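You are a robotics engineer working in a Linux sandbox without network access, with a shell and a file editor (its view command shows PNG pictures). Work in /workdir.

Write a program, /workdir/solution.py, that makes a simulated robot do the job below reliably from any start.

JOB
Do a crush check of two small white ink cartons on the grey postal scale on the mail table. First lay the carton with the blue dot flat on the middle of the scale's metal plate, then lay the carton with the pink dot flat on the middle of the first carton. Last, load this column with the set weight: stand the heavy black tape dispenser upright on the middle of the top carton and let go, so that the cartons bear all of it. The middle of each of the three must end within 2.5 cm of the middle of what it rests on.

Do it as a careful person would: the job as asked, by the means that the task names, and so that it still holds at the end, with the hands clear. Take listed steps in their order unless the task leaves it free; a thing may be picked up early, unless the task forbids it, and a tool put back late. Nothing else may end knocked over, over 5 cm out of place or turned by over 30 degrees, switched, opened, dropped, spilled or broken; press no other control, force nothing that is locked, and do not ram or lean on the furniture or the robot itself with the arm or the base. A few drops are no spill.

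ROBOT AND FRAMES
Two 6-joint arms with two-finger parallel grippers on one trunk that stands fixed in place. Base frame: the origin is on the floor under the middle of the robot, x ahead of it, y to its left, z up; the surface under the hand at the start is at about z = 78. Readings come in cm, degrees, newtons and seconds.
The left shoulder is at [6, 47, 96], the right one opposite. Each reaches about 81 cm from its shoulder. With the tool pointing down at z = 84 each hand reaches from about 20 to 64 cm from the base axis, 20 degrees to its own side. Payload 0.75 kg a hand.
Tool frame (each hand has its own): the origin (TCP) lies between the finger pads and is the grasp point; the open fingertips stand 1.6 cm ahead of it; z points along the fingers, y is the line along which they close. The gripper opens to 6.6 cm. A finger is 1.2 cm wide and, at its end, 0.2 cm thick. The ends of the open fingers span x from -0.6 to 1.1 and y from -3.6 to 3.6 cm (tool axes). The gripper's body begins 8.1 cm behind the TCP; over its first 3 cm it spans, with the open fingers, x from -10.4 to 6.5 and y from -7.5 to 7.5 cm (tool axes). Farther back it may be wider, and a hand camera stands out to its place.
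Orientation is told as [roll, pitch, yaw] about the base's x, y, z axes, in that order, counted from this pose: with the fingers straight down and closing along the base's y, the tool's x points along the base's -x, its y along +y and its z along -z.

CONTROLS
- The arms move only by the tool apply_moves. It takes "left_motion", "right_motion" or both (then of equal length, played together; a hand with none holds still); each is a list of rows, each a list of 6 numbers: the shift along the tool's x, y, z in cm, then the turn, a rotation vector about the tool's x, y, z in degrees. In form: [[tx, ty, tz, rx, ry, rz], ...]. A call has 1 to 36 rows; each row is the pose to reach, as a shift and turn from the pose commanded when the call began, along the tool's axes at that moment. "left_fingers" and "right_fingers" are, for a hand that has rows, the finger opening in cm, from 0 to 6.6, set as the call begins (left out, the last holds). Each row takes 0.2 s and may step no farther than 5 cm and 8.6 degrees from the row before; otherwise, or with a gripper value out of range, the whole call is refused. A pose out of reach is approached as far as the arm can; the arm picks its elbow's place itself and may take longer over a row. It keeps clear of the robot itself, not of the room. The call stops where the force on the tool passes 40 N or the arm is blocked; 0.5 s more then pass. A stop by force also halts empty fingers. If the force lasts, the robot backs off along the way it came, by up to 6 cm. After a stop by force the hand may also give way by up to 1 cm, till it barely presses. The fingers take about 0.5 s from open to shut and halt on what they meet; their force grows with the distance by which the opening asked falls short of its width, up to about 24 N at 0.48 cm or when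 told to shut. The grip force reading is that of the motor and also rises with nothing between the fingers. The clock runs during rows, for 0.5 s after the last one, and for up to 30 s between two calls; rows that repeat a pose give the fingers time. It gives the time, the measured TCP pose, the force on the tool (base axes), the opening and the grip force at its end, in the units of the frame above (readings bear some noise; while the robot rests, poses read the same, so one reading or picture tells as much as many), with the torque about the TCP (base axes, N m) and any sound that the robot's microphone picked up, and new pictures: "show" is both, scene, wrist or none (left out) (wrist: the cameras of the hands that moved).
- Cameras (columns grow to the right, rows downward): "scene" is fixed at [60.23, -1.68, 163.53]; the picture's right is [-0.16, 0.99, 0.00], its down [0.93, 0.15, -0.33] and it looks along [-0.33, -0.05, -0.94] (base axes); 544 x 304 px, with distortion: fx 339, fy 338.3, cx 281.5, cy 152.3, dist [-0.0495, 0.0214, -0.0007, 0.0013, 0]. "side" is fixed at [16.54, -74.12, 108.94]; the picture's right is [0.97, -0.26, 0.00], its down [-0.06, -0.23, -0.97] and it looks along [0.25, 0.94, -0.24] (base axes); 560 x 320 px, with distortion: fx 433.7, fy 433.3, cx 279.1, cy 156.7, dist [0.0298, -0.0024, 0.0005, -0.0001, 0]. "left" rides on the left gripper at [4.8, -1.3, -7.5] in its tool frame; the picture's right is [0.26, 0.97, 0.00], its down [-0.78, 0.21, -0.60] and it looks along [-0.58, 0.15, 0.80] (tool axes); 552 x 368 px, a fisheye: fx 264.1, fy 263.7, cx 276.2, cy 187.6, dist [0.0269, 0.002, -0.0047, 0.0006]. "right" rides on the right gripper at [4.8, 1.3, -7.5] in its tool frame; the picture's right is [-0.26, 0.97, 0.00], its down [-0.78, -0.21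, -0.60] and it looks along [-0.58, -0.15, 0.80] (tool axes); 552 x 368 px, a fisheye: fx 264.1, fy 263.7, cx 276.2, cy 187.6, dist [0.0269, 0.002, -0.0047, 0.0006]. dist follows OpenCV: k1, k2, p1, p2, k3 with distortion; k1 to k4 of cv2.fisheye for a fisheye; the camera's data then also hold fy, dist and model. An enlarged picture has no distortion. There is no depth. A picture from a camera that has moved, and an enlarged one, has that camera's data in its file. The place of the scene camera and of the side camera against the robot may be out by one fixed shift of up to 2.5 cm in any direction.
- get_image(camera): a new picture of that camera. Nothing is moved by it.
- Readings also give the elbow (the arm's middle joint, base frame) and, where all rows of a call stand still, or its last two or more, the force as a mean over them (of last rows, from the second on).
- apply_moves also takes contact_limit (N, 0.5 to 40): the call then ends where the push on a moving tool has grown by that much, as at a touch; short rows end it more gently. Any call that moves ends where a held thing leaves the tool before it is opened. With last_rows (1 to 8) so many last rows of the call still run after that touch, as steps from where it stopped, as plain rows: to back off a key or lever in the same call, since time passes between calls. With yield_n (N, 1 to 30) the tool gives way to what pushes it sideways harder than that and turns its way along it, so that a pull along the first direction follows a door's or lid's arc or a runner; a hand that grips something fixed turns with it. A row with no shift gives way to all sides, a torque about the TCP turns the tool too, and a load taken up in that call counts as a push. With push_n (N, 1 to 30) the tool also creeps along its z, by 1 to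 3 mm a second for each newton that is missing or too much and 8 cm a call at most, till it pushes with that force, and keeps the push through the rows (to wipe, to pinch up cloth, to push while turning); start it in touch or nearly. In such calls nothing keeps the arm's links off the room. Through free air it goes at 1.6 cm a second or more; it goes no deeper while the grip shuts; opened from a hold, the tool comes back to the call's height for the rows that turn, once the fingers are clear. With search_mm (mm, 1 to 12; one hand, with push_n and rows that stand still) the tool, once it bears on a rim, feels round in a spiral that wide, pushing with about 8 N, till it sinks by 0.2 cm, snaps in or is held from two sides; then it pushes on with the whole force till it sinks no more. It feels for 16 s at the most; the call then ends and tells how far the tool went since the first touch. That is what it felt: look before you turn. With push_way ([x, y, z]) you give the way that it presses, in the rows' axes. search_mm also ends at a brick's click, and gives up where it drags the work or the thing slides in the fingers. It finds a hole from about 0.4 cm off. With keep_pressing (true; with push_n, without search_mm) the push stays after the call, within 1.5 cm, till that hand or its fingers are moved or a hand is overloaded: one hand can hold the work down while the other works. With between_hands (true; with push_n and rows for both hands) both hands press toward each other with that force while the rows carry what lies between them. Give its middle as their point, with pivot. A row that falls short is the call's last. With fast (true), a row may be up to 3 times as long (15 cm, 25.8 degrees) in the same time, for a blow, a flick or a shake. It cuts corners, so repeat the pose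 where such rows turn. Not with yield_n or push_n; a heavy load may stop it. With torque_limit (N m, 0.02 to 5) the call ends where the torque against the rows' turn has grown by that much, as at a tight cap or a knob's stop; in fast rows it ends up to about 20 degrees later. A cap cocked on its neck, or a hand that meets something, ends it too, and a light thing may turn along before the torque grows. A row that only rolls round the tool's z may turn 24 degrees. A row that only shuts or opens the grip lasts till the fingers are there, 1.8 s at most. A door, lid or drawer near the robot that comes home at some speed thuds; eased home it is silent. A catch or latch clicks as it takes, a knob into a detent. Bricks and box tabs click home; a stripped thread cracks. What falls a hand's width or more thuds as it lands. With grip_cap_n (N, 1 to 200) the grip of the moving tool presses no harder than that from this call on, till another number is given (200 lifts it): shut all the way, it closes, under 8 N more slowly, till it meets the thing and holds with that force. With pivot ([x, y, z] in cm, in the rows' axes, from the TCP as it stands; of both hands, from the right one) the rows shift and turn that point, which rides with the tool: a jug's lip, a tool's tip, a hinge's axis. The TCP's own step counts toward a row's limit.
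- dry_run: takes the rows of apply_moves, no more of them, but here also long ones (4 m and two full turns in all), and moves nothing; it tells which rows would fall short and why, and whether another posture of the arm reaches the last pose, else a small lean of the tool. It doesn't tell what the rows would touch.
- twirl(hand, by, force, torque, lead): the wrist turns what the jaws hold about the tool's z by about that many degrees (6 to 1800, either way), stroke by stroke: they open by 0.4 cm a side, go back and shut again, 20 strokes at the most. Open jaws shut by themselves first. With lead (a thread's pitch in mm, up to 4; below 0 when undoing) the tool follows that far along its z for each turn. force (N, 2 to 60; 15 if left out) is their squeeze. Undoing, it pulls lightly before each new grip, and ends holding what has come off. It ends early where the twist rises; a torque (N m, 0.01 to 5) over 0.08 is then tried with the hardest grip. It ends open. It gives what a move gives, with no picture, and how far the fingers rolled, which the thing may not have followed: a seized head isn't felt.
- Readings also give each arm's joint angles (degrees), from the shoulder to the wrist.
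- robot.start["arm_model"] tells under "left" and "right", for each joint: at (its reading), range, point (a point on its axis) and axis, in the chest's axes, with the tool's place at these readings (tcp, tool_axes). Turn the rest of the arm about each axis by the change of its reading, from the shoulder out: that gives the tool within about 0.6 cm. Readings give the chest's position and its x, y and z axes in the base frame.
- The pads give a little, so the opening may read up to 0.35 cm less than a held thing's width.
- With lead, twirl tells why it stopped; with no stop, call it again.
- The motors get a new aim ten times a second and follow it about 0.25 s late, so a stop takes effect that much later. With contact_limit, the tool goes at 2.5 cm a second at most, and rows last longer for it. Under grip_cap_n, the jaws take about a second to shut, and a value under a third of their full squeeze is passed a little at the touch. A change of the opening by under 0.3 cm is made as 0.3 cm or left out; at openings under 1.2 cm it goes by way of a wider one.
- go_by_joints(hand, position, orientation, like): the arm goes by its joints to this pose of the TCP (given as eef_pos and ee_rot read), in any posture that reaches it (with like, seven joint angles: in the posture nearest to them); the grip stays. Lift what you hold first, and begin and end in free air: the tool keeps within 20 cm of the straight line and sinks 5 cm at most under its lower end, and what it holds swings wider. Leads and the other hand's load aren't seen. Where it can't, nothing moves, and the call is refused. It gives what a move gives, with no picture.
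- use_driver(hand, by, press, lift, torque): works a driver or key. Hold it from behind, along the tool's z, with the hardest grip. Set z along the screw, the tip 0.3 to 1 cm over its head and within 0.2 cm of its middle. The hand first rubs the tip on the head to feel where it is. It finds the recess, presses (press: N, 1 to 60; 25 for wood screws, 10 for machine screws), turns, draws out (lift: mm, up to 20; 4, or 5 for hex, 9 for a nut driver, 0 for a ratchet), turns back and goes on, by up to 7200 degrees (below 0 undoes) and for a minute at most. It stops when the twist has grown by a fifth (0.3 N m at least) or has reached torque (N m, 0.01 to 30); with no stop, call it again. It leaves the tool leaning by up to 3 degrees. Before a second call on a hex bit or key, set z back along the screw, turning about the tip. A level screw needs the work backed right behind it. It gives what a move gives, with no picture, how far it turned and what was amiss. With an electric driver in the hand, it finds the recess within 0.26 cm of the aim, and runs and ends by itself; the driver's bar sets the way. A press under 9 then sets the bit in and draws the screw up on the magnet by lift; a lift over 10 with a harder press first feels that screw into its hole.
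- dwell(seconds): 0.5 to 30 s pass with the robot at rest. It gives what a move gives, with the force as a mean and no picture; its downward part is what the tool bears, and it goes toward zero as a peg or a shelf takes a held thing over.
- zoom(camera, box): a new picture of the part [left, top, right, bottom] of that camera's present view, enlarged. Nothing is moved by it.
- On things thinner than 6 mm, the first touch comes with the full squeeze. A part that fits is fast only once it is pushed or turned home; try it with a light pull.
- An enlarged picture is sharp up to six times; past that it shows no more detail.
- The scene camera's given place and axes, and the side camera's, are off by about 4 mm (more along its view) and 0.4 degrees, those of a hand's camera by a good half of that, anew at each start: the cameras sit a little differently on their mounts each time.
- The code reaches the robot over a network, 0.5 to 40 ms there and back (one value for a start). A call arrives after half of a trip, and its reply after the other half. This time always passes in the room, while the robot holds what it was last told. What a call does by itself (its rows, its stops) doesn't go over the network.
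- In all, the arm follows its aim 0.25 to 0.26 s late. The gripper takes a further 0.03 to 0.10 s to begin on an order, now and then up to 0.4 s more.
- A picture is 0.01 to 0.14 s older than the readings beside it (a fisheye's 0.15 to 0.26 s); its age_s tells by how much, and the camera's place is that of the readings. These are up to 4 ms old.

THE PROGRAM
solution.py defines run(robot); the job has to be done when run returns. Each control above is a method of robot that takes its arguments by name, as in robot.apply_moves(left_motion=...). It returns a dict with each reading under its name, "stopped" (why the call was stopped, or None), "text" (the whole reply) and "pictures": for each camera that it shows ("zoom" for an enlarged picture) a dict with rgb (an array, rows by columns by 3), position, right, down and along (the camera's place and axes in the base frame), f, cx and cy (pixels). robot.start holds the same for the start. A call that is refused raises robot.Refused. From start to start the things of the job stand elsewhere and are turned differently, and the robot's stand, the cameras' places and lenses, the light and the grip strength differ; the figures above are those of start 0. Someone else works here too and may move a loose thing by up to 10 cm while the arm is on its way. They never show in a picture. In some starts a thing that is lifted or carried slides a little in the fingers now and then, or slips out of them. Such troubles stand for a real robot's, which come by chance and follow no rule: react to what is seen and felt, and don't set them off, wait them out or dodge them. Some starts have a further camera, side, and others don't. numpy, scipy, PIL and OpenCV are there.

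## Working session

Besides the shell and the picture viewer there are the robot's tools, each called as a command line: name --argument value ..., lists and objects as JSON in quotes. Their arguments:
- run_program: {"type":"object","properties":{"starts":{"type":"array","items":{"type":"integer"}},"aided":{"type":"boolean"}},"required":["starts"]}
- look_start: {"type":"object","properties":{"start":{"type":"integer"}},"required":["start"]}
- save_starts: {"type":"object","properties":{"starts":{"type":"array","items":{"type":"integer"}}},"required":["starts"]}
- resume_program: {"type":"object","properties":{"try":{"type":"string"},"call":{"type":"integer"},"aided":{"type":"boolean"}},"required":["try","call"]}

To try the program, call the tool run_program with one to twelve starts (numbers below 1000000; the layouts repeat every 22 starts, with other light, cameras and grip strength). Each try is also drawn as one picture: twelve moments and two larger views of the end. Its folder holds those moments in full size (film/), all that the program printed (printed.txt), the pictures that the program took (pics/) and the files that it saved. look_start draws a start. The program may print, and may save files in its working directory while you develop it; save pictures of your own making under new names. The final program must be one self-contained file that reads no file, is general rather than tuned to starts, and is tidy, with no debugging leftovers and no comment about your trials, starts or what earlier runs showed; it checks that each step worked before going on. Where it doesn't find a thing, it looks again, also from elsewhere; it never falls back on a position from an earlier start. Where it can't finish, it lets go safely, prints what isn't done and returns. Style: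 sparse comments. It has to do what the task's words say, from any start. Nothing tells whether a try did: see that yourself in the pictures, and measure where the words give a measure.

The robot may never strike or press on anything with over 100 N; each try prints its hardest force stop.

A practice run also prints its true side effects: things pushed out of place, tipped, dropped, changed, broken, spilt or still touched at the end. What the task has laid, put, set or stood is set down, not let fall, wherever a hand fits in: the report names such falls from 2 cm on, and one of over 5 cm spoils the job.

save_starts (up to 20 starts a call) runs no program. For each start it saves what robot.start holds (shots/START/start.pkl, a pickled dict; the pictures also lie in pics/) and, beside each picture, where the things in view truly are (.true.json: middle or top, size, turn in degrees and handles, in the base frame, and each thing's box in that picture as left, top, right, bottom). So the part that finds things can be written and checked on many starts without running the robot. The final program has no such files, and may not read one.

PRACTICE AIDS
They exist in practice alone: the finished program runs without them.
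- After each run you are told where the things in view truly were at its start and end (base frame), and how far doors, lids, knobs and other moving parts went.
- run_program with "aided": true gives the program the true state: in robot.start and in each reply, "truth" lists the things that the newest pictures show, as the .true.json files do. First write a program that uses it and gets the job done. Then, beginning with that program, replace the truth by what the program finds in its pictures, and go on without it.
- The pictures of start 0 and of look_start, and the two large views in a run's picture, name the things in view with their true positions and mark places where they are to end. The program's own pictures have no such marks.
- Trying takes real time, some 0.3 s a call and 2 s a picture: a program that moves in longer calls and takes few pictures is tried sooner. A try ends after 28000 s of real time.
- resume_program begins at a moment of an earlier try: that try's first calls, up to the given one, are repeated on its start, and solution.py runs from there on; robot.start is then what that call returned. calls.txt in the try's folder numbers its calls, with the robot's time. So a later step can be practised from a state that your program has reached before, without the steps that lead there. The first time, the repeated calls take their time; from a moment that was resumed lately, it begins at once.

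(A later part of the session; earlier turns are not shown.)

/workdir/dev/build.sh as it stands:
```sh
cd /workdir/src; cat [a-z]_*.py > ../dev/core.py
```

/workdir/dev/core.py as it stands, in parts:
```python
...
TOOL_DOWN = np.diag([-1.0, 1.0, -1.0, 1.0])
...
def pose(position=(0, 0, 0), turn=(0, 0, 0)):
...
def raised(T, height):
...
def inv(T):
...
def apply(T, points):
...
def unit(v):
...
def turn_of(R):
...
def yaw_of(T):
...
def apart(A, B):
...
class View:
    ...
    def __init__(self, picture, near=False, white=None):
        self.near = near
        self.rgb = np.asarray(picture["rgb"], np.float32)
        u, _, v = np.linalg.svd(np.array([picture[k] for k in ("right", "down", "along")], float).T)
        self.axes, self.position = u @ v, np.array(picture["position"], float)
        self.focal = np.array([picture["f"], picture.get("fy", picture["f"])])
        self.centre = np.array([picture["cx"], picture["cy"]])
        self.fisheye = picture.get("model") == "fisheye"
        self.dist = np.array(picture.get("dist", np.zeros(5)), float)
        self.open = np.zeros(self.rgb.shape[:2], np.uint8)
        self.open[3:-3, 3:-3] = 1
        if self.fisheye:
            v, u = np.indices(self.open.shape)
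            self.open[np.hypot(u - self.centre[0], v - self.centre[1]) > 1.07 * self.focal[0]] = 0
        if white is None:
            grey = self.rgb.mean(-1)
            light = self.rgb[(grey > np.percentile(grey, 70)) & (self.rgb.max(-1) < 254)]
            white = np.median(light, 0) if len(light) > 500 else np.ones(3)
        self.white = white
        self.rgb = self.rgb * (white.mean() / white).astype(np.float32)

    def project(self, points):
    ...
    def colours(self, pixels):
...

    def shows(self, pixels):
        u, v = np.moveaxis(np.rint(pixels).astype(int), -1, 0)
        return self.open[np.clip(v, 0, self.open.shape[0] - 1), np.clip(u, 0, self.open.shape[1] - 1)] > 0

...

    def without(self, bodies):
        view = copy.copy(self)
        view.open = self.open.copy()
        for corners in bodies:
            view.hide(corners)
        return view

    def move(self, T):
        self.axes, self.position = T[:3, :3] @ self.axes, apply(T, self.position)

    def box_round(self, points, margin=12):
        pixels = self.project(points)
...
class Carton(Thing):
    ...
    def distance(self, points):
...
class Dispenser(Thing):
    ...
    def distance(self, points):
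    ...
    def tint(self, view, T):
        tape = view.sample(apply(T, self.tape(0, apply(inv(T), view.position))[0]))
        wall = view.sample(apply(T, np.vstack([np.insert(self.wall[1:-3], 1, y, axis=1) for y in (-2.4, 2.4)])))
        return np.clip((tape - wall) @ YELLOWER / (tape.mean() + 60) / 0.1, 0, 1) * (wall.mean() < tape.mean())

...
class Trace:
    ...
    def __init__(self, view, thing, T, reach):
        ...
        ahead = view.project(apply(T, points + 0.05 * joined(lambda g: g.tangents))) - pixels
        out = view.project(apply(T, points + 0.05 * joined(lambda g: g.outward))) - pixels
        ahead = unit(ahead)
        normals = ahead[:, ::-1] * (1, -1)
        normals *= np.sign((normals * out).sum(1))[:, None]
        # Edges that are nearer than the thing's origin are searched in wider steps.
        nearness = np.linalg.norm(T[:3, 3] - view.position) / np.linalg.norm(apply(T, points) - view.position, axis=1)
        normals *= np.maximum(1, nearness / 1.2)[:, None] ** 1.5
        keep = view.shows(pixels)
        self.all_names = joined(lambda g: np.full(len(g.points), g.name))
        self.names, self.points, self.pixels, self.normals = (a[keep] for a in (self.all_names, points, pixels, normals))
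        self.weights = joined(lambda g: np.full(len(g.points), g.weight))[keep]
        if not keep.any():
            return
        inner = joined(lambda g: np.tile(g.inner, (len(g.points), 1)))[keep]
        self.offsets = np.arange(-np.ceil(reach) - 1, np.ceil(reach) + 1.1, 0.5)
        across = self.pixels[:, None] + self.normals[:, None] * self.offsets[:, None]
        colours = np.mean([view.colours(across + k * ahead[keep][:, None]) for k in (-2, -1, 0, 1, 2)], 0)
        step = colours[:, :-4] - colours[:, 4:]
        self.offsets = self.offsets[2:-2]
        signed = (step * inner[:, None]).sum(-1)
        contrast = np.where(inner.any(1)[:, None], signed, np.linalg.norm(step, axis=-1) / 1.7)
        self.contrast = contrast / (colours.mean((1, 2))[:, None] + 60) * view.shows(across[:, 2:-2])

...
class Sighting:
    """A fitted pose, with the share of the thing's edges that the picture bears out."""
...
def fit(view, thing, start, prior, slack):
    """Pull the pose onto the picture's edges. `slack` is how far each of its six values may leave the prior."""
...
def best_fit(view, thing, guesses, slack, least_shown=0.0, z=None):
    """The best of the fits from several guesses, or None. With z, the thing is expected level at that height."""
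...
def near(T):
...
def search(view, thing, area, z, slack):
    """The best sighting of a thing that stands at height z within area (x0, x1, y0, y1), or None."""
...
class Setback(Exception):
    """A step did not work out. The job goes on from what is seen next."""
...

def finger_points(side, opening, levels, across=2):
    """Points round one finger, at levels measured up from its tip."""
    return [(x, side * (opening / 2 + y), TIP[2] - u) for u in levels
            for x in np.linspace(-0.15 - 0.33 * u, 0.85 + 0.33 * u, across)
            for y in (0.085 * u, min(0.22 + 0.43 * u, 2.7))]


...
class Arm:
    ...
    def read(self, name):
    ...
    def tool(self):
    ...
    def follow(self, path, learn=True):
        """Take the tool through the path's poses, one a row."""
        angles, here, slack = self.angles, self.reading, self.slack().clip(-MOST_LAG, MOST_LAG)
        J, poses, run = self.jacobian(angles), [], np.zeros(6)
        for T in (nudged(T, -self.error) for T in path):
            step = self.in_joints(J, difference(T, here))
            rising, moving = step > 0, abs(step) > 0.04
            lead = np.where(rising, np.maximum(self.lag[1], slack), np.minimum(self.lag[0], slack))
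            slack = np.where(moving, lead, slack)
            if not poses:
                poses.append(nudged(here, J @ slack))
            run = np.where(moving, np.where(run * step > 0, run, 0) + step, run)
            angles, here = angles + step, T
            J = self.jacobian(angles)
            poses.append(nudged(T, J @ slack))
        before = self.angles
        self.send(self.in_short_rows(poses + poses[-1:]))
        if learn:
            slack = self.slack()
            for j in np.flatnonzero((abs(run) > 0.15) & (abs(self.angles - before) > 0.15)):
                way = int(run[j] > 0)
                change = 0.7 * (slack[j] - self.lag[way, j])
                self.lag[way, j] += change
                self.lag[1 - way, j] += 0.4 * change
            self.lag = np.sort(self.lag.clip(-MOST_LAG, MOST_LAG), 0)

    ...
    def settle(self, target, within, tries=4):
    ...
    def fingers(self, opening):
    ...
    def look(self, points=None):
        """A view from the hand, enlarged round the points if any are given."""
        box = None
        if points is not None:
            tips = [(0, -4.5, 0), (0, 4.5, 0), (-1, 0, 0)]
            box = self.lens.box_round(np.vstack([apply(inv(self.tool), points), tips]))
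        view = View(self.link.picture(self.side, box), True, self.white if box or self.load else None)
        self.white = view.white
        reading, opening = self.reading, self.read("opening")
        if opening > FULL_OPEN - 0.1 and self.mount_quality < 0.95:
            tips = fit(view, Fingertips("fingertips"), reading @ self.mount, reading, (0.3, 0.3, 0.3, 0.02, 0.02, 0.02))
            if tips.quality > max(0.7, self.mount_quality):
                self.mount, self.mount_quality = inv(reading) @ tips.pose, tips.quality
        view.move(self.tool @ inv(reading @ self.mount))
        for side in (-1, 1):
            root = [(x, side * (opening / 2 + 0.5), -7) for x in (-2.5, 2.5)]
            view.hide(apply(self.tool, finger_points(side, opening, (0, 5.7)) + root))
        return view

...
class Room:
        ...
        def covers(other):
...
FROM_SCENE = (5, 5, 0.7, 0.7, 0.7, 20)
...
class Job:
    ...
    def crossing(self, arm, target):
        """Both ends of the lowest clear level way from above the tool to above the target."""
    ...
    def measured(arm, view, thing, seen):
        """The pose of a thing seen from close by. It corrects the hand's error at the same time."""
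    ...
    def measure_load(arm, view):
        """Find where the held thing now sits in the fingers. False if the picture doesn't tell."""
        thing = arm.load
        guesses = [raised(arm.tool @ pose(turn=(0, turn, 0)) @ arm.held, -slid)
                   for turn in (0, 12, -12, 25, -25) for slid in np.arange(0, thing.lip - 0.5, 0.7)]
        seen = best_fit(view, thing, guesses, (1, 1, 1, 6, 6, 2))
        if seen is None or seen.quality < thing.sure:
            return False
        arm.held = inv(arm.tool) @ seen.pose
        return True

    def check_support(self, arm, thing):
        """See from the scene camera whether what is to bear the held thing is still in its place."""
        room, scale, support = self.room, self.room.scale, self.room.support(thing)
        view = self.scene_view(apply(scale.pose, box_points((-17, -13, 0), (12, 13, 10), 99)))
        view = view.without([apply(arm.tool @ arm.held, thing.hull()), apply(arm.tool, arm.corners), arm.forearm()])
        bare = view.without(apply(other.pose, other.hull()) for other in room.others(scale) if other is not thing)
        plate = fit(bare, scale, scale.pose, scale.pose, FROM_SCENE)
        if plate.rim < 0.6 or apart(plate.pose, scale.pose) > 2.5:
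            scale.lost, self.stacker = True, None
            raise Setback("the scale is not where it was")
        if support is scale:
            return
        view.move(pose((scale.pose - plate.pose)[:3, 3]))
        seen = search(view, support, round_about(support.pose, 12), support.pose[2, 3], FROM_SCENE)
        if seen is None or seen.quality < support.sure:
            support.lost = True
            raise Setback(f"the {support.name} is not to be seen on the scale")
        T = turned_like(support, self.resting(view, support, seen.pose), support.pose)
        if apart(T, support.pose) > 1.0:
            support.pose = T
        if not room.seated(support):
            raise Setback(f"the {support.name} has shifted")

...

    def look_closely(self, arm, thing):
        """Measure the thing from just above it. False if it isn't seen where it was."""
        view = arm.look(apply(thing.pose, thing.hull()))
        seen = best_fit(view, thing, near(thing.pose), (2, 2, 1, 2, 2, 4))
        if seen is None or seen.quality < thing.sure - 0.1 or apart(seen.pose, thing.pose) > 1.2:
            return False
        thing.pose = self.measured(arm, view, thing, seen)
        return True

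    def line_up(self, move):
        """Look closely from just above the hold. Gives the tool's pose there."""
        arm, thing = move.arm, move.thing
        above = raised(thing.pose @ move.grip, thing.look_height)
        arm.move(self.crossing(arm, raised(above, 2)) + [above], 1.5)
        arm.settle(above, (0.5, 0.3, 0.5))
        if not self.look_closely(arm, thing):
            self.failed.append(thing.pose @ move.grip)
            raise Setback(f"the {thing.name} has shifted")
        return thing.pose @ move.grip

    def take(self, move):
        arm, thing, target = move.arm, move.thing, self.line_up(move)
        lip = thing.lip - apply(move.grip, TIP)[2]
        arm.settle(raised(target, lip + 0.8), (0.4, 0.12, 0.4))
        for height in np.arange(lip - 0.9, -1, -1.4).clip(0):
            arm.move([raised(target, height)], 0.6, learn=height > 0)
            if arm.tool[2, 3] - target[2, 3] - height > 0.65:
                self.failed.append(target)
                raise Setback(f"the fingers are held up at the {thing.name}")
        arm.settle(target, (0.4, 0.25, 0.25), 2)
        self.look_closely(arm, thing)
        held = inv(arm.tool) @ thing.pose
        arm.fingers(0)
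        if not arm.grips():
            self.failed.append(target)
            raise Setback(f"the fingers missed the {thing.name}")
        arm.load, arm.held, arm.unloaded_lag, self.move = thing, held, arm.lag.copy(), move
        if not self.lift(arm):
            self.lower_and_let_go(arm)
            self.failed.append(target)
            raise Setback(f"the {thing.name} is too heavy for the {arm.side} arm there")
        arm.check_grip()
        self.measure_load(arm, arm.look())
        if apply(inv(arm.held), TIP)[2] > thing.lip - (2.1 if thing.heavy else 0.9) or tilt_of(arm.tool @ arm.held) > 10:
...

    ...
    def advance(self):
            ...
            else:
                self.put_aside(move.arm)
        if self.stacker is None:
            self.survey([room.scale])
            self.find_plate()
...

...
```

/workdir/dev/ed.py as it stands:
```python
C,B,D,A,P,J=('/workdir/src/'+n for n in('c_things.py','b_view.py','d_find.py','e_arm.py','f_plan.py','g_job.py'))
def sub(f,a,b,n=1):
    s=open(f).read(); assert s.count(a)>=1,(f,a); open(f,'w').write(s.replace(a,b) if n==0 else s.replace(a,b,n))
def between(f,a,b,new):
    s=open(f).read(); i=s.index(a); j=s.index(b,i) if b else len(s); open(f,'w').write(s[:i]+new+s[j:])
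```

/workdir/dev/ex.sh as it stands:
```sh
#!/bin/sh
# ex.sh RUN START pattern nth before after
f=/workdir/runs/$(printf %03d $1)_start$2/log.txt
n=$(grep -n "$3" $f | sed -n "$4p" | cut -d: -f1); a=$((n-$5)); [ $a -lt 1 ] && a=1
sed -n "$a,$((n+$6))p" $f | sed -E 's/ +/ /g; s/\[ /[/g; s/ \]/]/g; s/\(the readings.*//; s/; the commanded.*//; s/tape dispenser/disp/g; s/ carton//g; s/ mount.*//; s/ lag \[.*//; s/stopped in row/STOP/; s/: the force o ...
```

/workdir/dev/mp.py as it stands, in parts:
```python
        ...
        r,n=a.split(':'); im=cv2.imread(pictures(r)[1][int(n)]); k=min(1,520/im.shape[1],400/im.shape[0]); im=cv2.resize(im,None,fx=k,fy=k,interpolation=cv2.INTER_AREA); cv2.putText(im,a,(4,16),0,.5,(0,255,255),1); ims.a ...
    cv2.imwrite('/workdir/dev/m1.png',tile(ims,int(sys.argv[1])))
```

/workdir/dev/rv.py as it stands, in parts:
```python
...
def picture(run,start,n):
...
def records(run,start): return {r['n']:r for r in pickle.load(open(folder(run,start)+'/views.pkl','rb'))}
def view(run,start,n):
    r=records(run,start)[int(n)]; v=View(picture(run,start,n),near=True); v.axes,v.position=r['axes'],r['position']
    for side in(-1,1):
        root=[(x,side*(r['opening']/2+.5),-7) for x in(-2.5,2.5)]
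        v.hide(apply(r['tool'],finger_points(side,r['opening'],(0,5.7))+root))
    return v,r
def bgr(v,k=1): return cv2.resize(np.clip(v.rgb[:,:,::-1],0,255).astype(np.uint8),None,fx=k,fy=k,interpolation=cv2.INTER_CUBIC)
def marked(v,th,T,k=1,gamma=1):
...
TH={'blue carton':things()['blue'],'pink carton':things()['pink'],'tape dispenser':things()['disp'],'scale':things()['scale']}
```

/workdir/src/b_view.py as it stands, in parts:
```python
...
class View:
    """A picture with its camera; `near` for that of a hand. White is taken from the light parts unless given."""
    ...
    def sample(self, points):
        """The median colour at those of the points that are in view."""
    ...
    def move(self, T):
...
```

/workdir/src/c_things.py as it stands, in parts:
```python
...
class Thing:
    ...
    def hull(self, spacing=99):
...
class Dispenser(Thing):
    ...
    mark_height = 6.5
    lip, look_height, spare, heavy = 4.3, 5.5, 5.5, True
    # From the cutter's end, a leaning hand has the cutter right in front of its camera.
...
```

```bash
cd /workdir; sh dev/ex.sh 23 0 "has slid" 1 14 0; sh dev/ex.sh 23 2 "has slid" 1 9 0; sh dev/ex.sh 23 2 "has slid" 2 9 0;  sh dev/ex.sh 23 4 "has slid" 1 9 0; sh dev/ex.sh 23 0 "not where it was" 1 6 0
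```

```text
 best disp: (33.1,-2.6,78.8 y-29 t16.0) m0.76 r0.85 t1.0 s0.45 TRUE(33.1,-3.4,80.0 y-32 t0)@132
 load True moved [1.27 0.27 0.82] [-1.98 15.68 0.88]
LOWER_AND_LET_GO
 #133 240.4s l 3r [33.21 -2.95 81.84] F[0.9 -4.3 0.5] o5.78 d48 
 #134 241.6s l 3r [33.19 -3.04 81.31] F[-0.3 2.5 1.2] o5.78 d48 
 #135 242.7s l 3r [33.01 -2.96 80.76] F[-5.7 10.9 -0.2] o5.78 d48 
 #136 243.8s l 3r [33.24 -3.03 80.36] F[-7. 15.4 1.3] o5.78 d48 
 #137 244.9s l 3r [33.19 -2.98 80.17] F[1.7 -3.3 2.1] o5.78 d48 
 #138 246.0s l 3r [33.22 -3.11 80.11] F[-3.6 10.6 5.7] o5.78 d48 
 touch True -1.15 miss [0.62 -0.02 0.97]
 #139 246.7s l 1r [33.23 -3.12 80.11] F[2.2 -3.6 2.] o5.78 d48 
 fingers 6.6
 #140 248.3s l 5r [33.19 -3.1 80.06] F[1.1 -3.6 2.5] o6.59 d48 
 #141 251.2s l 12r [32.94 -2.56 83.91] F[0.2 1.8 -9.2] o6.59 d48 
PRINT the disp has slid in the fingers
 load True moved [2.36 0.01 2.58] [0.24 2.12 3.53]
LOWER_AND_LET_GO
 #149 249.4s l 3r [35.43 -1.43 83.54] F[-2.8 -0.2 7.2] o5.76 d48 
 #150 250.5s l 3r [35.43 -1.48 83.54] F[-10.1 16.7 13.6] o5.76 d48 
 touch True -0.10 miss [0.01 -0.04 0.12]
 #151 251.2s l 1r [35.44 -1.49 83.55] F[1.2 -2.4 0.8] o5.76 d48 
 fingers 6.6
 #152 253.0s l 5r [35.39 -1.49 83.51] F[-2.4 1.9 2.2] o6.60 d48 
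 #153 255.9s l 12r [35.35 -1.25 87.77] F[0. -0.4 -9.9] o6.60 d49 
PRINT the disp has slid in the fingers
 #168 278.7s l 3r [35.13 -1.35 80.47] F[-6.1 16.9 0.] o5.76 d48 
 #169 279.8s l 3r [35.21 -1.62 80.37] F[-4.8 12.4 0.9] o5.76 d48 
 #170 280.9s l 3r [35.16 -1.61 80.05] F[-7.6 17.4 0.9] o5.76 d48 
 #171 282.0s l 3r [35.29 -1.93 79.99] F[-6.8 9.7 7.1] o5.76 d48 
 touch True 0.40 miss [-0.52 -0.23 -0.14]
 #172 282.8s l 1r [35.3 -1.93 79.98] F[1.3 -5.8 0.6] o5.76 d48 
 fingers 6.6
 #173 284.3s l 5r [35.29 -1.94 79.99] F[0.6 0.6 -0.4] o6.60 d48 
 #174 287.2s l 12r [35.27 -1.79 85.14] F[0.8 -0.4 -10.5] o6.60 d48 
PRINT the disp has slid in the fingers
LOWER_AND_LET_GO
 #130 212.4s l 3r [33.25 3.14 82.05] F[2.1 -7.3 12.] o5.78 d49 
 #131 213.6s l 3r [33.26 3.14 82.03] F[-0.8 -1. 17.4] o5.78 d49 
 #132 214.7s l 3r [33.39 3.1 81.77] F[-4.4 2. 24.6] o5.81 d49 
 touch True -0.35 miss [-0.09 -0.11 0.37]
 #133 215.4s l 1r [33.37 3.13 81.8] F[6.6 -14.7 4.4] o5.81 d49 
 fingers 6.6
 #134 217.2s l 5r [33.39 3.18 81.79] F[1. -1. -0.5] o6.59 d49 
 #135 220.1s l 12r [33.31 3.31 86.35] F[1.1 0.8 -8.3] o6.59 d50 
PRINT the disp has slid in the fingers
SET_DOWN
 #155 276.9s l 11r [32.41 -2.97 91.15] F[0.6 -0.7 -16.4] o5.79 d48 
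 #156 279.2s l 9r [39.58 1.55 91.34] F[-0.5 -0.2 -17.1] o5.79 d48 
CHECK_SUPPORT
 #157 zoom 'scene'
 fit scale: (51.1,12.4,78.5 y0 t0.6) m0.73 r0.59 s0.79 TRUE(51.0,12.0,78.0 y0 t0)@157
PRINT the scale is not where it was
```

```bash
cd /workdir; sh dev/ex.sh 23 0 "was stopped" 1 12 8; echo; sh dev/ex.sh 23 4 "was stopped" 1 8 4; grep -h -A3 CHECK_SUPPORT runs/023_start*/log.txt | grep -E "fit scale|search" | sed -E 's/ +/ /g'
```

```text
 #89 159.2s r 18r [35.6 -29.65 90.9] F[0.3 1.9 8.4] o6.59 d33 
 #90 get_image 'right'}
 search disp z78.0: (38.6,-30.9,77.8 y-2 t1.1) m1.00 r0.91 s0.92 TRUE(37.5,-32.8,78.0 y1 t0)@90
 error right [1.08 0.86 0.02] -> (38.8,-30.6,77.8 y0 t0.0)
 fit scale: (51.2,12.1,77.7 y0 t0.0) m0.00 r0.00 s0.00 TRUE(51.0,12.0,78.0 y0 t0)@90
plan relay disp right x0.4 z0.7 p12 h0 c4.2 from (38.8,-30.6,77.8 y0 t0.0) to (33.7,-4.4,78.0 y-30 t0.0)
PRINT relay: disp, right hand
TAKE
LINE_UP
 #91 165.3s r 12r [39.52 -30.63 86.37] F[-1.2 1.7 22.9] o6.59 d34 
 #92 166.6s r 4r [39.51 -30.62 86.33] F[-6.3 -4.4 33.5] o6.59 d34 
 #93 167.9s r 4r [39.53 -30.6 86.36] F[1.6 2.9 2.3] o6.59 d34 STOP 4 (right hand) F
PRINT the right arm was stopped
RECOVER
 #94 170.7s r 11r [39.52 -30.37 92.07] F[0.1 0.3 -10.6] o6.59 d37 
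 #95 171.4s r 0r [39.12 -30.65 92.06] F[-6.5 -3.6 -5.8] o6.59 d37 
APPROACH
plan relay disp right x0.4 z0.7 p12 h0 c4.2 from (38.8,-30.6,77.8 y0 t0.0) to (33.7,-4.4,78.0 y-30 t0.0)
 #96 175.7s r 6r [35.45 -30.49 90.12] F[3.3 -0.3 7.8] o6.59 d33 
 #97 get_image 'right'}
 search disp z78.0: (37.2,-34.1,77.7 y2 t0.6) m0.95 r0.76 s0.92 TRUE(36.9,-34.0,78.0 y0 t0)@97

 load True moved [-0.01 -0.29 0.03] [0.92 -0.26 0.1]
SET_DOWN
 #23 42.8s l 8r [33.23 0.16 86.77] F[1.6 -1.5 -7.9] o5.81 d51 
 #24 45.7s l 12r [39.36 10.82 87.02] F[7. -10.6 -6.1] o5.81 d44 
CHECK_SUPPORT
 #25 zoom 'scene'
 fit scale: (50.8,21.9,78.6 y0 t0.6) m0.00 r0.93 s0.35 TRUE(51.0,22.0,78.0 y0 t0)@25
 #26 48.5s l 12r [47.36 19.57 87.15] F[3.7 -1.2 0.6] o0.00 d44 STOP 9 (left hand): the held thing left the tool
PRINT the left arm was stopped
RECOVER
 #27 51.2s l 11r [47.5 19.42 93.86] F[0.4 -0.2 -8.5] o0.00 d46 
 #28 52.0s l 0r [47.22 19.63 93.87] F[-11. 7.1 -3.4] o0.00 d46 
 fingers 6.6
 fit scale: (51.1,12.5,78.5 y1 t0.5) m0.80 r0.63 s0.77 TRUE(51.0,12.0,78.0 y0 t0)@47
 fit scale: (51.1,12.2,78.7 y0 t1.1) m0.85 r1.00 s0.67 TRUE(51.0,12.0,78.0 y0 t0)@74
 search blue carton z82.2: (51.2,12.2,82.3 y142 t0.2) m1.00 r1.00 s1.00 TRUE(51.0,12.0,82.3 y142 t0)@74
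 fit scale: (51.1,12.4,78.5 y0 t0.6) m0.73 r0.59 s0.79 TRUE(51.0,12.0,78.0 y0 t0)@157
 fit scale: (51.1,17.3,78.8 y-0 t0.6) m0.84 r0.94 s0.68 TRUE(51.0,17.0,78.0 y0 t0)@24
 fit scale: (51.1,17.3,78.8 y-0 t0.6) m0.86 r0.84 s0.72 TRUE(51.0,17.0,78.0 y0 t0)@94
 search blue carton z82.1: (51.5,17.2,82.7 y-32 t0.2) m1.00 r1.00 s1.00 TRUE(51.0,17.0,82.3 y-31 t0)@94
 fit scale: (51.1,17.3,78.9 y-0 t0.5) m0.86 r0.92 s0.75 TRUE(51.0,17.0,78.0 y0 t0)@190
 search pink carton z84.5: (51.6,17.0,85.1 y-30 t0.2) m1.00 r1.00 s1.00 TRUE(51.2,16.7,84.7 y-30 t0)@190
 fit scale: (50.8,21.9,78.6 y0 t0.6) m0.00 r0.93 s0.35 TRUE(51.0,22.0,78.0 y0 t0)@25
 fit scale: (50.8,21.9,78.6 y0 t0.6) m0.00 r0.95 s0.35 TRUE(51.0,22.0,78.0 y0 t0)@48
 fit scale: (50.7,21.9,78.8 y0 t0.5) m0.33 r1.00 s0.41 TRUE(51.0,22.0,78.0 y0 t0)@75
 search blue carton z82.1: (50.4,21.0,82.3 y-29 t0.1) m1.00 r0.97 s1.00 TRUE(50.8,21.3,82.3 y-29 t0)@75
 fit scale: (50.8,21.9,78.7 y0 t0.4) m0.00 r1.00 s0.31 TRUE(51.0,22.0,78.0 y0 t0)@151
 search pink carton z84.9: (49.8,20.0,84.7 y-30 t0.1) m1.00 r0.75 s0.88 TRUE(50.3,20.3,84.7 y-30 t0)@151
```

```bash
cd /workdir; sh dev/ex.sh 23 2 "has slid" 1 19 0 | head -11; echo; sh dev/ex.sh 23 2 "has slid" 2 24 0 | head -12; echo;  sh dev/ex.sh 23 4 "has slid" 1 20 0 | head -11; echo; sh dev/ex.sh 23 0 "has slid" 1 22 0 | head -9
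```

```text
 #144 zoom 'left'
 best disp: (35.0,-0.5,78.0 y-38 t0.5) m0.95 r0.61 t1.0 s0.76 TRUE(34.1,-1.3,78.0 y-34 t0)@144
 error left [0.28 -2.55 -9.77] -> (35.0,-0.5,78.0 y-38 t0.5)
 fingers 0
 #145 244.8s l 5r [34.86 -0.65 80.11] F[-1.3 0.9 7.9] o5.76 d47 
LIFT
 #146 246.3s l 5r [34.96 -0.78 80.8] F[0.9 -0.8 -18.2] o5.76 d48 
 #147 248.1s l 4r [35.42 -1.41 83.54] F[6.8 -16.1 -6.9] o5.76 d48 
 #148 get_image 'left'}
 best disp: (35.2,-1.2,77.9 y-41 t0.8) m1.00 r0.96 t1.0 s0.55 TRUE(34.5,-1.9,78.0 y-35 t0)@148
 load True moved [2.36 0.01 2.58] [0.24 2.12 3.53]

 #160 268.5s l 5r [35.3 -1.21 82.76] F[0.2 -1.4 5.] o6.60 d48 
 #161 270.0s l 5r [35.31 -1.21 81.3] F[1.6 -2.7 5.6] o6.60 d48 
 #162 271.5s l 5r [35.15 -1.19 79.97] F[0.8 -1.3 6.] o6.60 d48 
 #163 zoom 'left'
 best disp: (35.1,-1.5,78.0 y-43 t0.4) m1.00 r0.66 t1.0 s0.69 TRUE(34.5,-2.0,78.0 y-35 t0)@163
 error left [0.23 -2.16 -7.61] -> (35.1,-1.5,78.0 y-41 t0.0)
 fingers 0
 #164 273.6s l 5r [35.12 -1.23 79.97] F[-0.3 3.3 7.] o5.76 d48 
LIFT
 #165 275.1s l 5r [35.16 -1.57 81.5] F[0.7 -0.9 -17.1] o5.76 d48 
 #166 get_image 'left'}
 best disp: (36.1,-2.6,79.9 y-41 t16.4) m1.00 r0.69 t1.0 s0.49 TRUE(34.6,-2.3,79.6 y-35 t1)@166

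 #125 207.0s l 5r [32.88 3.57 80.1] F[1. -3.6 4.9] o6.59 d49 
 #126 zoom 'left'
 best disp: (32.6,3.7,77.9 y0 t0.0) m0.99 r0.72 t1.0 s0.82 TRUE(32.7,3.4,78.0 y-3 t0)@126
 error left [2.4 -2.96 -1.78] -> (32.6,3.7,77.9 y-0 t0.0)
 fingers 0
 #127 209.1s l 5r [32.91 3.65 80.04] F[4.1 -11. 9.9] o5.78 d49 
LIFT
 #128 211.2s l 5r [33.24 3.19 82.09] F[1.2 -0.7 -11.2] o5.78 d49 
 #129 get_image 'left'}
 best disp: (32.8,3.2,78.0 y-0 t0.3) m1.00 r0.90 t1.0 s0.77 TRUE(32.9,2.9,78.0 y-3 t0)@129
 load True moved [0.53 -0.05 1.85] [-0.62 0.99 0.63]

 error left [1.24 -1.19 -1.97] -> (34.0,-4.2,78.3 y-30 t0.0)
 fingers 0
 #128 233.4s l 5r [33.72 -4.19 80.12] F[-3.4 6. 7.] o5.78 d49 
LIFT
 #129 234.9s l 5r [33.05 -3.04 80.12] F[9.9 -21.6 -3.9] o5.78 d48 
 #130 236.4s l 5r [32.78 -2.79 80.32] F[-0.3 0.7 -17.2] o5.78 d48 
 #131 237.9s l 5r [33.19 -3.09 82.11] F[7.4 -20.2 -15.1] o5.78 d48 
 #132 get_image 'left'}
 best disp: (33.1,-2.6,78.8 y-29 t16.0) m0.76 r0.85 t1.0 s0.45 TRUE(33.1,-3.4,80.0 y-32 t0)@132
```

```bash
cd /workdir/dev; cat > /tmp/e.py <<'E'
import sys; sys.path.insert(0,'/workdir/dev')
from ed import *
sub(C,'= 4.3, 5.5, 5.5, True','= 4.3, 7.3, 5.5, True')
sub(A,'''        if learn:
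            slack = self.slack()
''','''        if learn:
            if self.tool[2, 3] > path[-1][2, 3] + 0.9 and self.read("ft_force")[2] > 10:
                raise Setback(f"the {self.side} hand has met something")
            slack = self.slack()
''')
sub(A,'''def finger_points(''','''def pinched(T):
    """A thing's pose in the tool's frame, made square and central between the shut fingers."""
    x, y = unit(T[:3, 0] * (1, 0, 1)), unit(T[:3, 1] * (0, 1, 0))
    return np.vstack([np.c_[x, y, np.cross(x, y), T[:3, 3] * (1, 0, 1)], (0, 0, 0, 1)])


def finger_points(''')
between(J,'        guesses = [raised(arm.tool @ pose(turn=(0, turn, 0))','    def check_support','''        for turns, least in (((0,), thing.sure + 0.1), ((12, -12, 25, -25), thing.certain)):
            guesses = [raised(arm.tool @ pose(turn=(0, turn, 0)) @ arm.held, -slid)
                       for turn in turns for slid in np.arange(0, thing.lip - 0.5, 0.7)]
            seen = best_fit(view, thing, guesses, (1, 1, 1, 3, 3, 2))
            if seen and seen.quality > least:
                arm.held = pinched(inv(arm.tool) @ seen.pose)
                return True
        return False

''')
sub(J,'''        plate = fit(bare, scale, scale.pose, scale.pose, FROM_SCENE)
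        if plate.rim < 0.6 or apart(plate.pose, scale.pose) > 2.5:
            scale.lost, self.stacker = True, None
''','''        plate = max((fit(bare, scale, guess, guess, FROM_SCENE) for guess in near(scale.pose)), key=lambda seen: seen.rim)
        if plate.rim < 0.55 or apart(plate.pose, scale.pose) > 2.5:
            scale.lost, self.plate = True, None
''')
sub(J,'        if self.stacker is None:\n','        if self.plate is None:\n')
between(J,'    def look_closely','    def take(self','''    def line_up(self, move):
        """Measure the thing from just above the hold. Gives the tool's pose at the hold."""
        arm, thing = move.arm, move.thing
        above = raised(thing.pose @ move.grip, thing.look_height)
        arm.move(self.crossing(arm, raised(above, 2)) + [above], 1.5)
        arm.settle(above, (0.5, 0.3, 0.5))
        view = arm.look(apply(thing.pose, thing.hull()))
        seen = best_fit(view, thing, near(thing.pose), (2, 2, 1, 2, 2, 4))
        if seen is None or seen.quality < thing.sure - 0.1 or apart(seen.pose, thing.pose) > 1.2:
            self.failed.append(thing.pose @ move.grip)
            raise Setback(f"the {thing.name} has shifted")
        thing.pose = self.measured(arm, view, thing, seen)
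        return thing.pose @ move.grip

''')
sub(J,'''        self.look_closely(arm, thing)
        held = inv(arm.tool) @ thing.pose
''','''        held = pinched(inv(arm.tool) @ thing.pose)
''')
E
python3 /tmp/e.py; sh build.sh; cat > t_load.py <<'E'
from rv import *
from multiprocessing import Pool
class Stub: pass
def one(a):
    run,start,n=a
    v,r=view(run,start,n); th=TH[r['load']]; t=r['truth'].get({'t':'tape dispenser','b':'cyan ink box','p':'magenta ink box'}[r['load'][0]])
    prev=[k for k,q in records(run,start).items() if k<n and q['side']==r['side'] and q['load'] is None and picture(run,start,k).get('model')=='fisheye'][-1]
    v.rgb=View(picture(run,start,n),True,View(picture(run,start,prev)).white).rgb
    arm=Stub(); arm.load,arm.tool,arm.held=th,r['tool'],pinched(r['held']); h=arm.held
    ok=Job.measure_load(arm,v); s=Sighting(v,th,arm.tool@arm.held); f=fit(v,th,arm.tool@arm.held,arm.tool@arm.held,(1,1,1,3,3,2))
    T=inv(h); d=arm.held@inv(h)
    return f"{run}.{start}#{n} {r['load'][0]} p{np.degrees(np.arccos(-T[2,2])):.0f} h{yaw_of(T@TOOL_DOWN):.0f} true{t['tilt'] if t and t['_n']==n else '?'} {ok} m{f.mark:.2f} r{f.rim:.2f} t{f.tint:.1f} turn{turn_of(d)[1]:+.0f} move{((arm.tool@arm.held)-(arm.tool@h))[:3,3].round(1)}"
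if __name__=='__main__':
    jobs=[]
    for f in sorted(g for a in sys.argv[1:] for g in glob.glob(f'/workdir/runs/{int(a):03d}*/views.pkl')):
        run,start=re.search(r'(\d+)_start(\d+)',f).groups()
        rs=[(int(run),int(start),n) for n,r in records(run,start).items() if r['load']=='tape dispenser']
        jobs+=rs[:7]
    with Pool(2) as p: print('\n'.join(p.map(one,jobs)))
E
python3 t_load.py 23 19
```

```text
19.10#98 t p29 h0 true1 True m1.00 r0.88 t1.0 turn-2 move[0.1 0.  0.1]
19.10#100 t p27 h0 true2 True m1.00 r0.62 t1.0 turn+1 move[ 0.   0.2 -0.6]
19.10#125 t p14 h180 true1 False m1.00 r0.69 t0.1 turn-0 move[0. 0. 0.]
19.10#127 t p13 h180 true2 True m1.00 r0.79 t1.0 turn-2 move[ 0.1 -0.1  0.3]
19.10#129 t p10 h180 true2 True m1.00 r0.75 t1.0 turn+0 move[-0.  0. -0.]
19.10#131 t p10 h180 true2 True m1.00 r0.80 t1.0 turn+0 move[ 0. -0. -0.]
19.10#134 t p11 h180 true3 True m1.00 r0.83 t1.0 turn-0 move[-0.  0. -0.]
19.2#119 t p12 h0 true1 True m1.00 r0.90 t1.0 turn-1 move[0.1 0.  0.1]
19.2#142 t p12 h0 true0 True m1.00 r0.87 t1.0 turn-0 move[0.  0.  0.1]
19.2#144 t p12 h0 true1 True m1.00 r0.79 t1.0 turn+2 move[-0.1  0.1 -0.2]
19.4#102 t p35 h0 true4 False m0.58 r0.83 t0.0 turn+0 move[0. 0. 0.]
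19.4#124 t p12 h180 true1 False m1.00 r0.57 t0.2 turn-0 move[0. 0. 0.]
19.4#146 t p12 h180 true0 False m0.97 r0.68 t0.1 turn+0 move[0. 0. 0.]
19.4#148 t p12 h180 true2 True m1.00 r0.74 t1.0 turn+1 move[-0.   0.  -0.3]
19.4#150 t p12 h180 true2 True m1.00 r0.77 t1.0 turn-0 move[-0.  0.  0.]
19.4#152 t p12 h180 true2 True m1.00 r0.78 t1.0 turn+0 move[-0.  0.  0.]
19.4#155 t p13 h180 true1 True m1.00 r0.68 t1.0 turn+1 move[ 0.   0.  -0.7]
23.0#107 t p12 h0 true0 True m1.00 r0.87 t1.0 turn-0 move[0.1 0.  0.1]
23.0#109 t p12 h0 true2 True m0.83 r0.91 t1.0 turn-0 move[-0.1  0.  -0.1]
23.0#132 t p35 h0 true0 False m0.49 r0.87 t1.0 turn-0 move[0. 0. 0.]
23.0#154 t p35 h0 true0 False m0.56 r0.28 t1.0 turn-0 move[0. 0. 0.]
23.2#121 t p12 h0 true0 True m1.00 r0.89 t0.9 turn-0 move[0. 0. 0.]
23.2#123 t p12 h0 true1 True m0.94 r0.88 t1.0 turn-0 move[ 0.  -0.  -0.1]
23.2#148 t p35 h0 true0 True m1.00 r0.96 t1.0 turn+2 move[-0.3  0.2 -3.5]
23.2#166 t p35 h0 true1 True m1.00 r0.62 t1.0 turn-0 move[ 0. -0. -0.]
23.2#187 t p35 h0 true0 True m0.75 r0.62 t1.0 turn-1 move[-0.  0.  0.]
23.2#193 t p34 h0 true0 True m1.00 r1.00 t1.0 turn-0 move[-0.1  0.  -0.5]
23.4#105 t p34 h0 true0 True m0.67 r0.68 t1.0 turn+0 move[ 0.4  0.  -1.3]
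23.4#107 t p33 h0 true3 True m1.00 r0.81 t1.0 turn-12 move[1.2 0.  0.6]
23.4#129 t p12 h0 true0 True m1.00 r0.90 t1.0 turn+1 move[-0.1 -0.  -1.9]
23.4#148 t p12 h0 true0 False m1.00 r0.80 t0.0 turn-0 move[0. 0. 0.]
23.4#154 t p12 h0 true2 True m1.00 r0.77 t1.0 turn+0 move[ 0. -0.  0.]
```

```bash
cd /workdir/dev; cat > /tmp/v1.py <<'E'
import sys; sys.path.insert(0,'/workdir/dev')
from rv import *
ims=[]
for run,start,c in((23,4,148),(19,4,124),(23,0,132),(23,0,154),(23,4,105),(23,4,107)):
        v,r=view(run,start,c); th=TH['tape dispenser']; T=r['tool']@pinched(r['held'])
        prev=[k for k,q in records(run,start).items() if k<c and q['side']==r['side'] and q['load'] is None and picture(run,start,k).get('model')=='fisheye'][-1]
        w=View(picture(run,start,prev)).white
        v.rgb=View(picture(run,start,c),True,w).rgb
        s=fit(v,th,T,T,(1,1,1,2,2,2)); 
        tape=v.sample(apply(T,th.tape(0,apply(inv(T),v.position))[0])); wall=v.sample(apply(T,np.vstack([np.insert(th.wall[1:-3],1,y,axis=1) for y in (-2.4,2.4)])))
        print(c,f"m{s.mark:.2f} r{s.rim:.2f} t{s.tint:.2f}",w,tape,wall)
        ims.append(marked(v,th,s.pose,1,0.7))
cv2.imwrite('/tmp/a.png',np.vstack([np.hstack(ims[:3]),np.hstack(ims[3:])]))
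E
python3 /tmp/v1.py
```

```text
148 m1.00 r0.80 t0.00 [228. 213. 192.] [93.82 83.41 62.14] [102.9   98.72  77.  ]
124 m1.00 r0.64 t0.14 [224. 210. 190.] [159.71 149.13 108.61] [158.6  148.57 110.43]
132 m0.50 r0.87 t1.00 [212. 192. 167.] [101.4   87.03  65.07] [50.55 51.95 55.23]
154 m0.54 r0.52 t1.00 [207. 193. 169.] [113.44 101.16  73.3 ] [84.3  84.11 71.94]
105 m0.42 r0.69 t1.00 [229. 221. 205.] [100.96  87.63  62.67] [50.44 50.03 49.96]
107 m0.62 r0.44 t1.00 [229. 221. 205.] [132.65 119.    83.55] [42.16 42.91 43.6 ]
```

View /tmp/a.png

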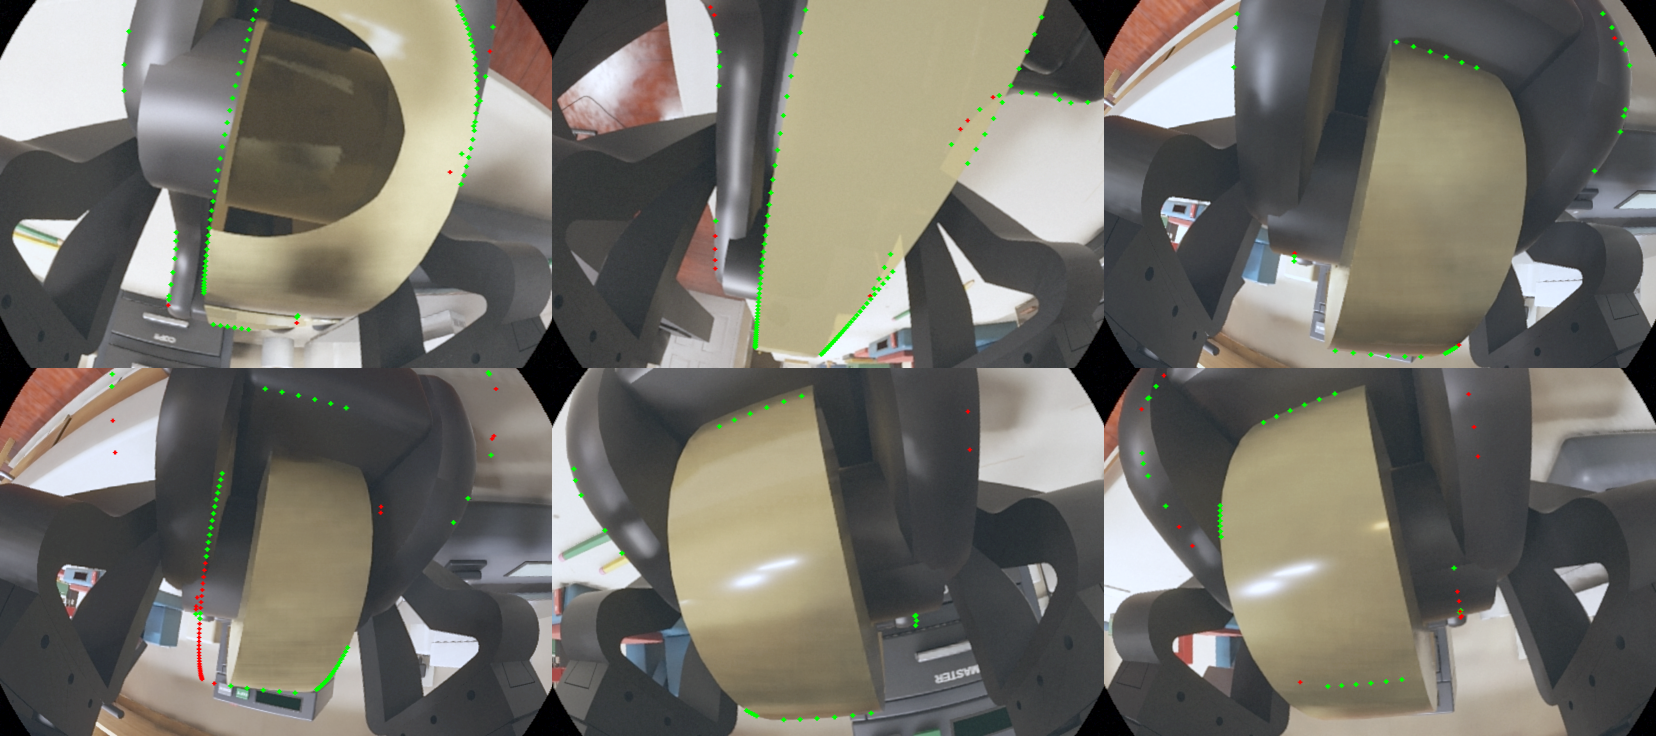

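```bash
cd /workdir/dev; cat > /tmp/e.py <<'E'
import sys; sys.path.insert(0,'/workdir/dev')
from ed import *
between(B,'    def shows(self','    def without','''    def shows(self, pixels, points=None):
        """Whether the pixels are in view. The fingers hide none of the given points that lie between them."""
        u, v = np.moveaxis(np.rint(pixels).astype(int), -1, 0)
        at = np.clip(v, 0, self.open.shape[0] - 1), np.clip(u, 0, self.open.shape[1] - 1)
        past = self.past_fingers[at] > 0
        if points is not None:
            past |= abs(apply(self.to_tool, points)[..., 1]) < self.opening / 2 - 0.5
        return past & (self.open[at] > 0)

    def sample(self, points):
        """The median colour at those of the points that are in view."""
        pixels = self.project(points)
        pixels = pixels[self.shows(pixels, points)]
        return np.median(self.colours(pixels[None])[0], 0) if len(pixels) else np.zeros(3)

    def hide(self, mask, corners):
        """Clear the part of a mask that a convex body covers."""
        corners = np.asarray(corners, float)
        t = np.linspace(0, 1, 5)[:, None, None, None]
        pixels = self.project((corners[:, None] * t + corners[None] * (1 - t)).reshape(-1, 3))
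        hull = cv2.convexHull(np.rint(pixels).astype(np.int32))
        cv2.fillConvexPoly(mask, hull, 0)
        cv2.polylines(mask, [hull], True, 0, 8)

    def hide_fingers(self, tool, opening):
        self.to_tool, self.opening = inv(tool), opening
        for side in (-1, 1):
            root = [(x, side * (opening / 2 + 0.5), -7) for x in (-2.5, 2.5)]
            self.hide(self.past_fingers, apply(tool, finger_points(side, opening, (0, 5.7)) + root))

''')
sub(B,'view.hide(corners)','view.hide(view.open, corners)')
sub(B,'''        if white is None:''','''        self.past_fingers, self.to_tool, self.opening = np.ones_like(self.open), np.eye(4), 0.0
        if white is None:''')
sub(B,'''apply(T, self.position)
''','''apply(T, self.position)
        self.to_tool = self.to_tool @ inv(T)
''')
between(A,'        for side in (-1, 1):\n            root','        return view','''        view.hide_fingers(self.tool, opening)
''')
sub(D,'keep = view.shows(pixels)','keep = view.shows(pixels, apply(T, points))')
sub(D,'view.shows(across[:, 2:-2])','view.shows(across[:, 2:-2], apply(T, self.points)[:, None])')
sub(C,'''        tape = view.sample(apply(T, self.tape(0, apply(inv(T), view.position))[0]))
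''','''        eye = apply(inv(T), view.position)
        if self.distance(eye) < 4:
            return 1.0
        tape = view.sample(apply(T, self.tape(0, eye)[0]))
''')
between('/workdir/dev/rv.py',"    for side in(-1,1):","    return v,r","    v.hide_fingers(r['tool'],r['opening'])\n")
E
python3 /tmp/e.py; sh build.sh; python3 t_load.py 23 19 8 11; grep -n "hide" *.py | grep -v core.py | cut -c1-100
```

```text
8.1#168 t p12 h0 true0 True m0.97 r0.94 t1.0 turn-0 move[-0.2 -0.  -2.9]
11.1#187 t p11 h0 true2 True m0.97 r0.93 t1.0 turn+0 move[-0.3 -0.1 -3.8]
19.10#98 t p29 h0 true1 True m1.00 r0.94 t1.0 turn-2 move[0.1 0.  0.1]
19.10#100 t p27 h0 true2 True m1.00 r0.81 t1.0 turn-0 move[ 0.   0.2 -0.1]
19.10#125 t p14 h180 true1 True m1.00 r0.69 t1.0 turn-4 move[-0.  -0.3  0.3]
19.10#127 t p13 h180 true2 True m1.00 r0.79 t1.0 turn-2 move[ 0.1 -0.1  0.3]
19.10#129 t p10 h180 true2 True m1.00 r0.75 t1.0 turn+0 move[-0.  0. -0.]
19.10#131 t p10 h180 true2 True m1.00 r0.80 t1.0 turn+0 move[ 0. -0. -0.]
19.10#134 t p11 h180 true3 True m1.00 r0.83 t1.0 turn-0 move[-0.  0. -0.]
19.2#119 t p12 h0 true1 True m1.00 r0.90 t1.0 turn-1 move[0.1 0.  0.1]
19.2#142 t p12 h0 true0 True m1.00 r0.86 t1.0 turn-0 move[0.  0.  0.1]
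19.2#144 t p12 h0 true1 True m1.00 r0.66 t1.0 turn+3 move[-0.1  0.1 -0.1]
19.4#102 t p35 h0 true4 True m0.97 r0.83 t1.0 turn-2 move[-0.  -0.2  0. ]
19.4#124 t p12 h180 true1 True m1.00 r0.57 t1.0 turn-1 move[-0.   0.1  0.1]
19.4#146 t p12 h180 true0 True m0.97 r0.69 t1.0 turn-2 move[-0.  -0.1  0.2]
19.4#148 t p12 h180 true2 True m1.00 r0.74 t1.0 turn+1 move[-0.   0.  -0.3]
19.4#150 t p12 h180 true2 True m1.00 r0.77 t1.0 turn-0 move[-0.  0.  0.]
19.4#152 t p12 h180 true2 True m1.00 r0.78 t1.0 turn+0 move[-0.  0.  0.]
19.4#155 t p13 h180 true1 True m1.00 r0.68 t1.0 turn+1 move[ 0.   0.  -0.7]
23.0#107 t p12 h0 true0 True m1.00 r0.87 t1.0 turn-0 move[0.1 0.  0.1]
23.0#109 t p12 h0 true2 True m0.86 r0.92 t1.0 turn+0 move[-0.1  0.  -0. ]
23.0#132 t p35 h0 true0 True m0.97 r0.86 t1.0 turn-1 move[ 0. -0.  0.]
23.0#154 t p35 h0 true0 True m1.00 r0.75 t1.0 turn+1 move[ 1.1 -0.6 -0.2]
23.2#121 t p12 h0 true0 True m1.00 r0.87 t1.0 turn+0 move[0. 0. 0.]
23.2#123 t p12 h0 true1 True m0.91 r0.87 t1.0 turn+0 move[ 0. -0. -0.]
23.2#148 t p35 h0 true0 True m1.00 r0.96 t1.0 turn+2 move[-0.3  0.2 -3.5]
23.2#166 t p35 h0 true1 True m0.97 r0.63 t1.0 turn+0 move[ 0. -0. -0.]
23.2#187 t p35 h0 true0 True m1.00 r0.67 t1.0 turn-1 move[-0.  0. -0.]
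23.2#193 t p34 h0 true0 True m0.98 r1.00 t1.0 turn-0 move[-0.1  0.  -0.5]
23.4#105 t p34 h0 true0 True m1.00 r0.80 t1.0 turn+2 move[-0.1 -0.  -0. ]
23.4#107 t p33 h0 true3 True m0.93 r0.92 t1.0 turn+2 move[-0.3  0.   0.8]
23.4#129 t p12 h0 true0 True m1.00 r0.90 t1.0 turn+1 move[-0.1 -0.  -1.9]
23.4#148 t p12 h0 true0 True m1.00 r0.80 t1.0 turn+0 move[ 0.  -0.   0.1]
23.4#154 t p12 h0 true2 True m1.00 r0.60 t1.0 turn+0 move[ 0. -0.  0.]
rv.py:14:    v.hide_fingers(r['tool'],r['opening'])
util.py:39:        view.hide(apply(tool,pts))
```

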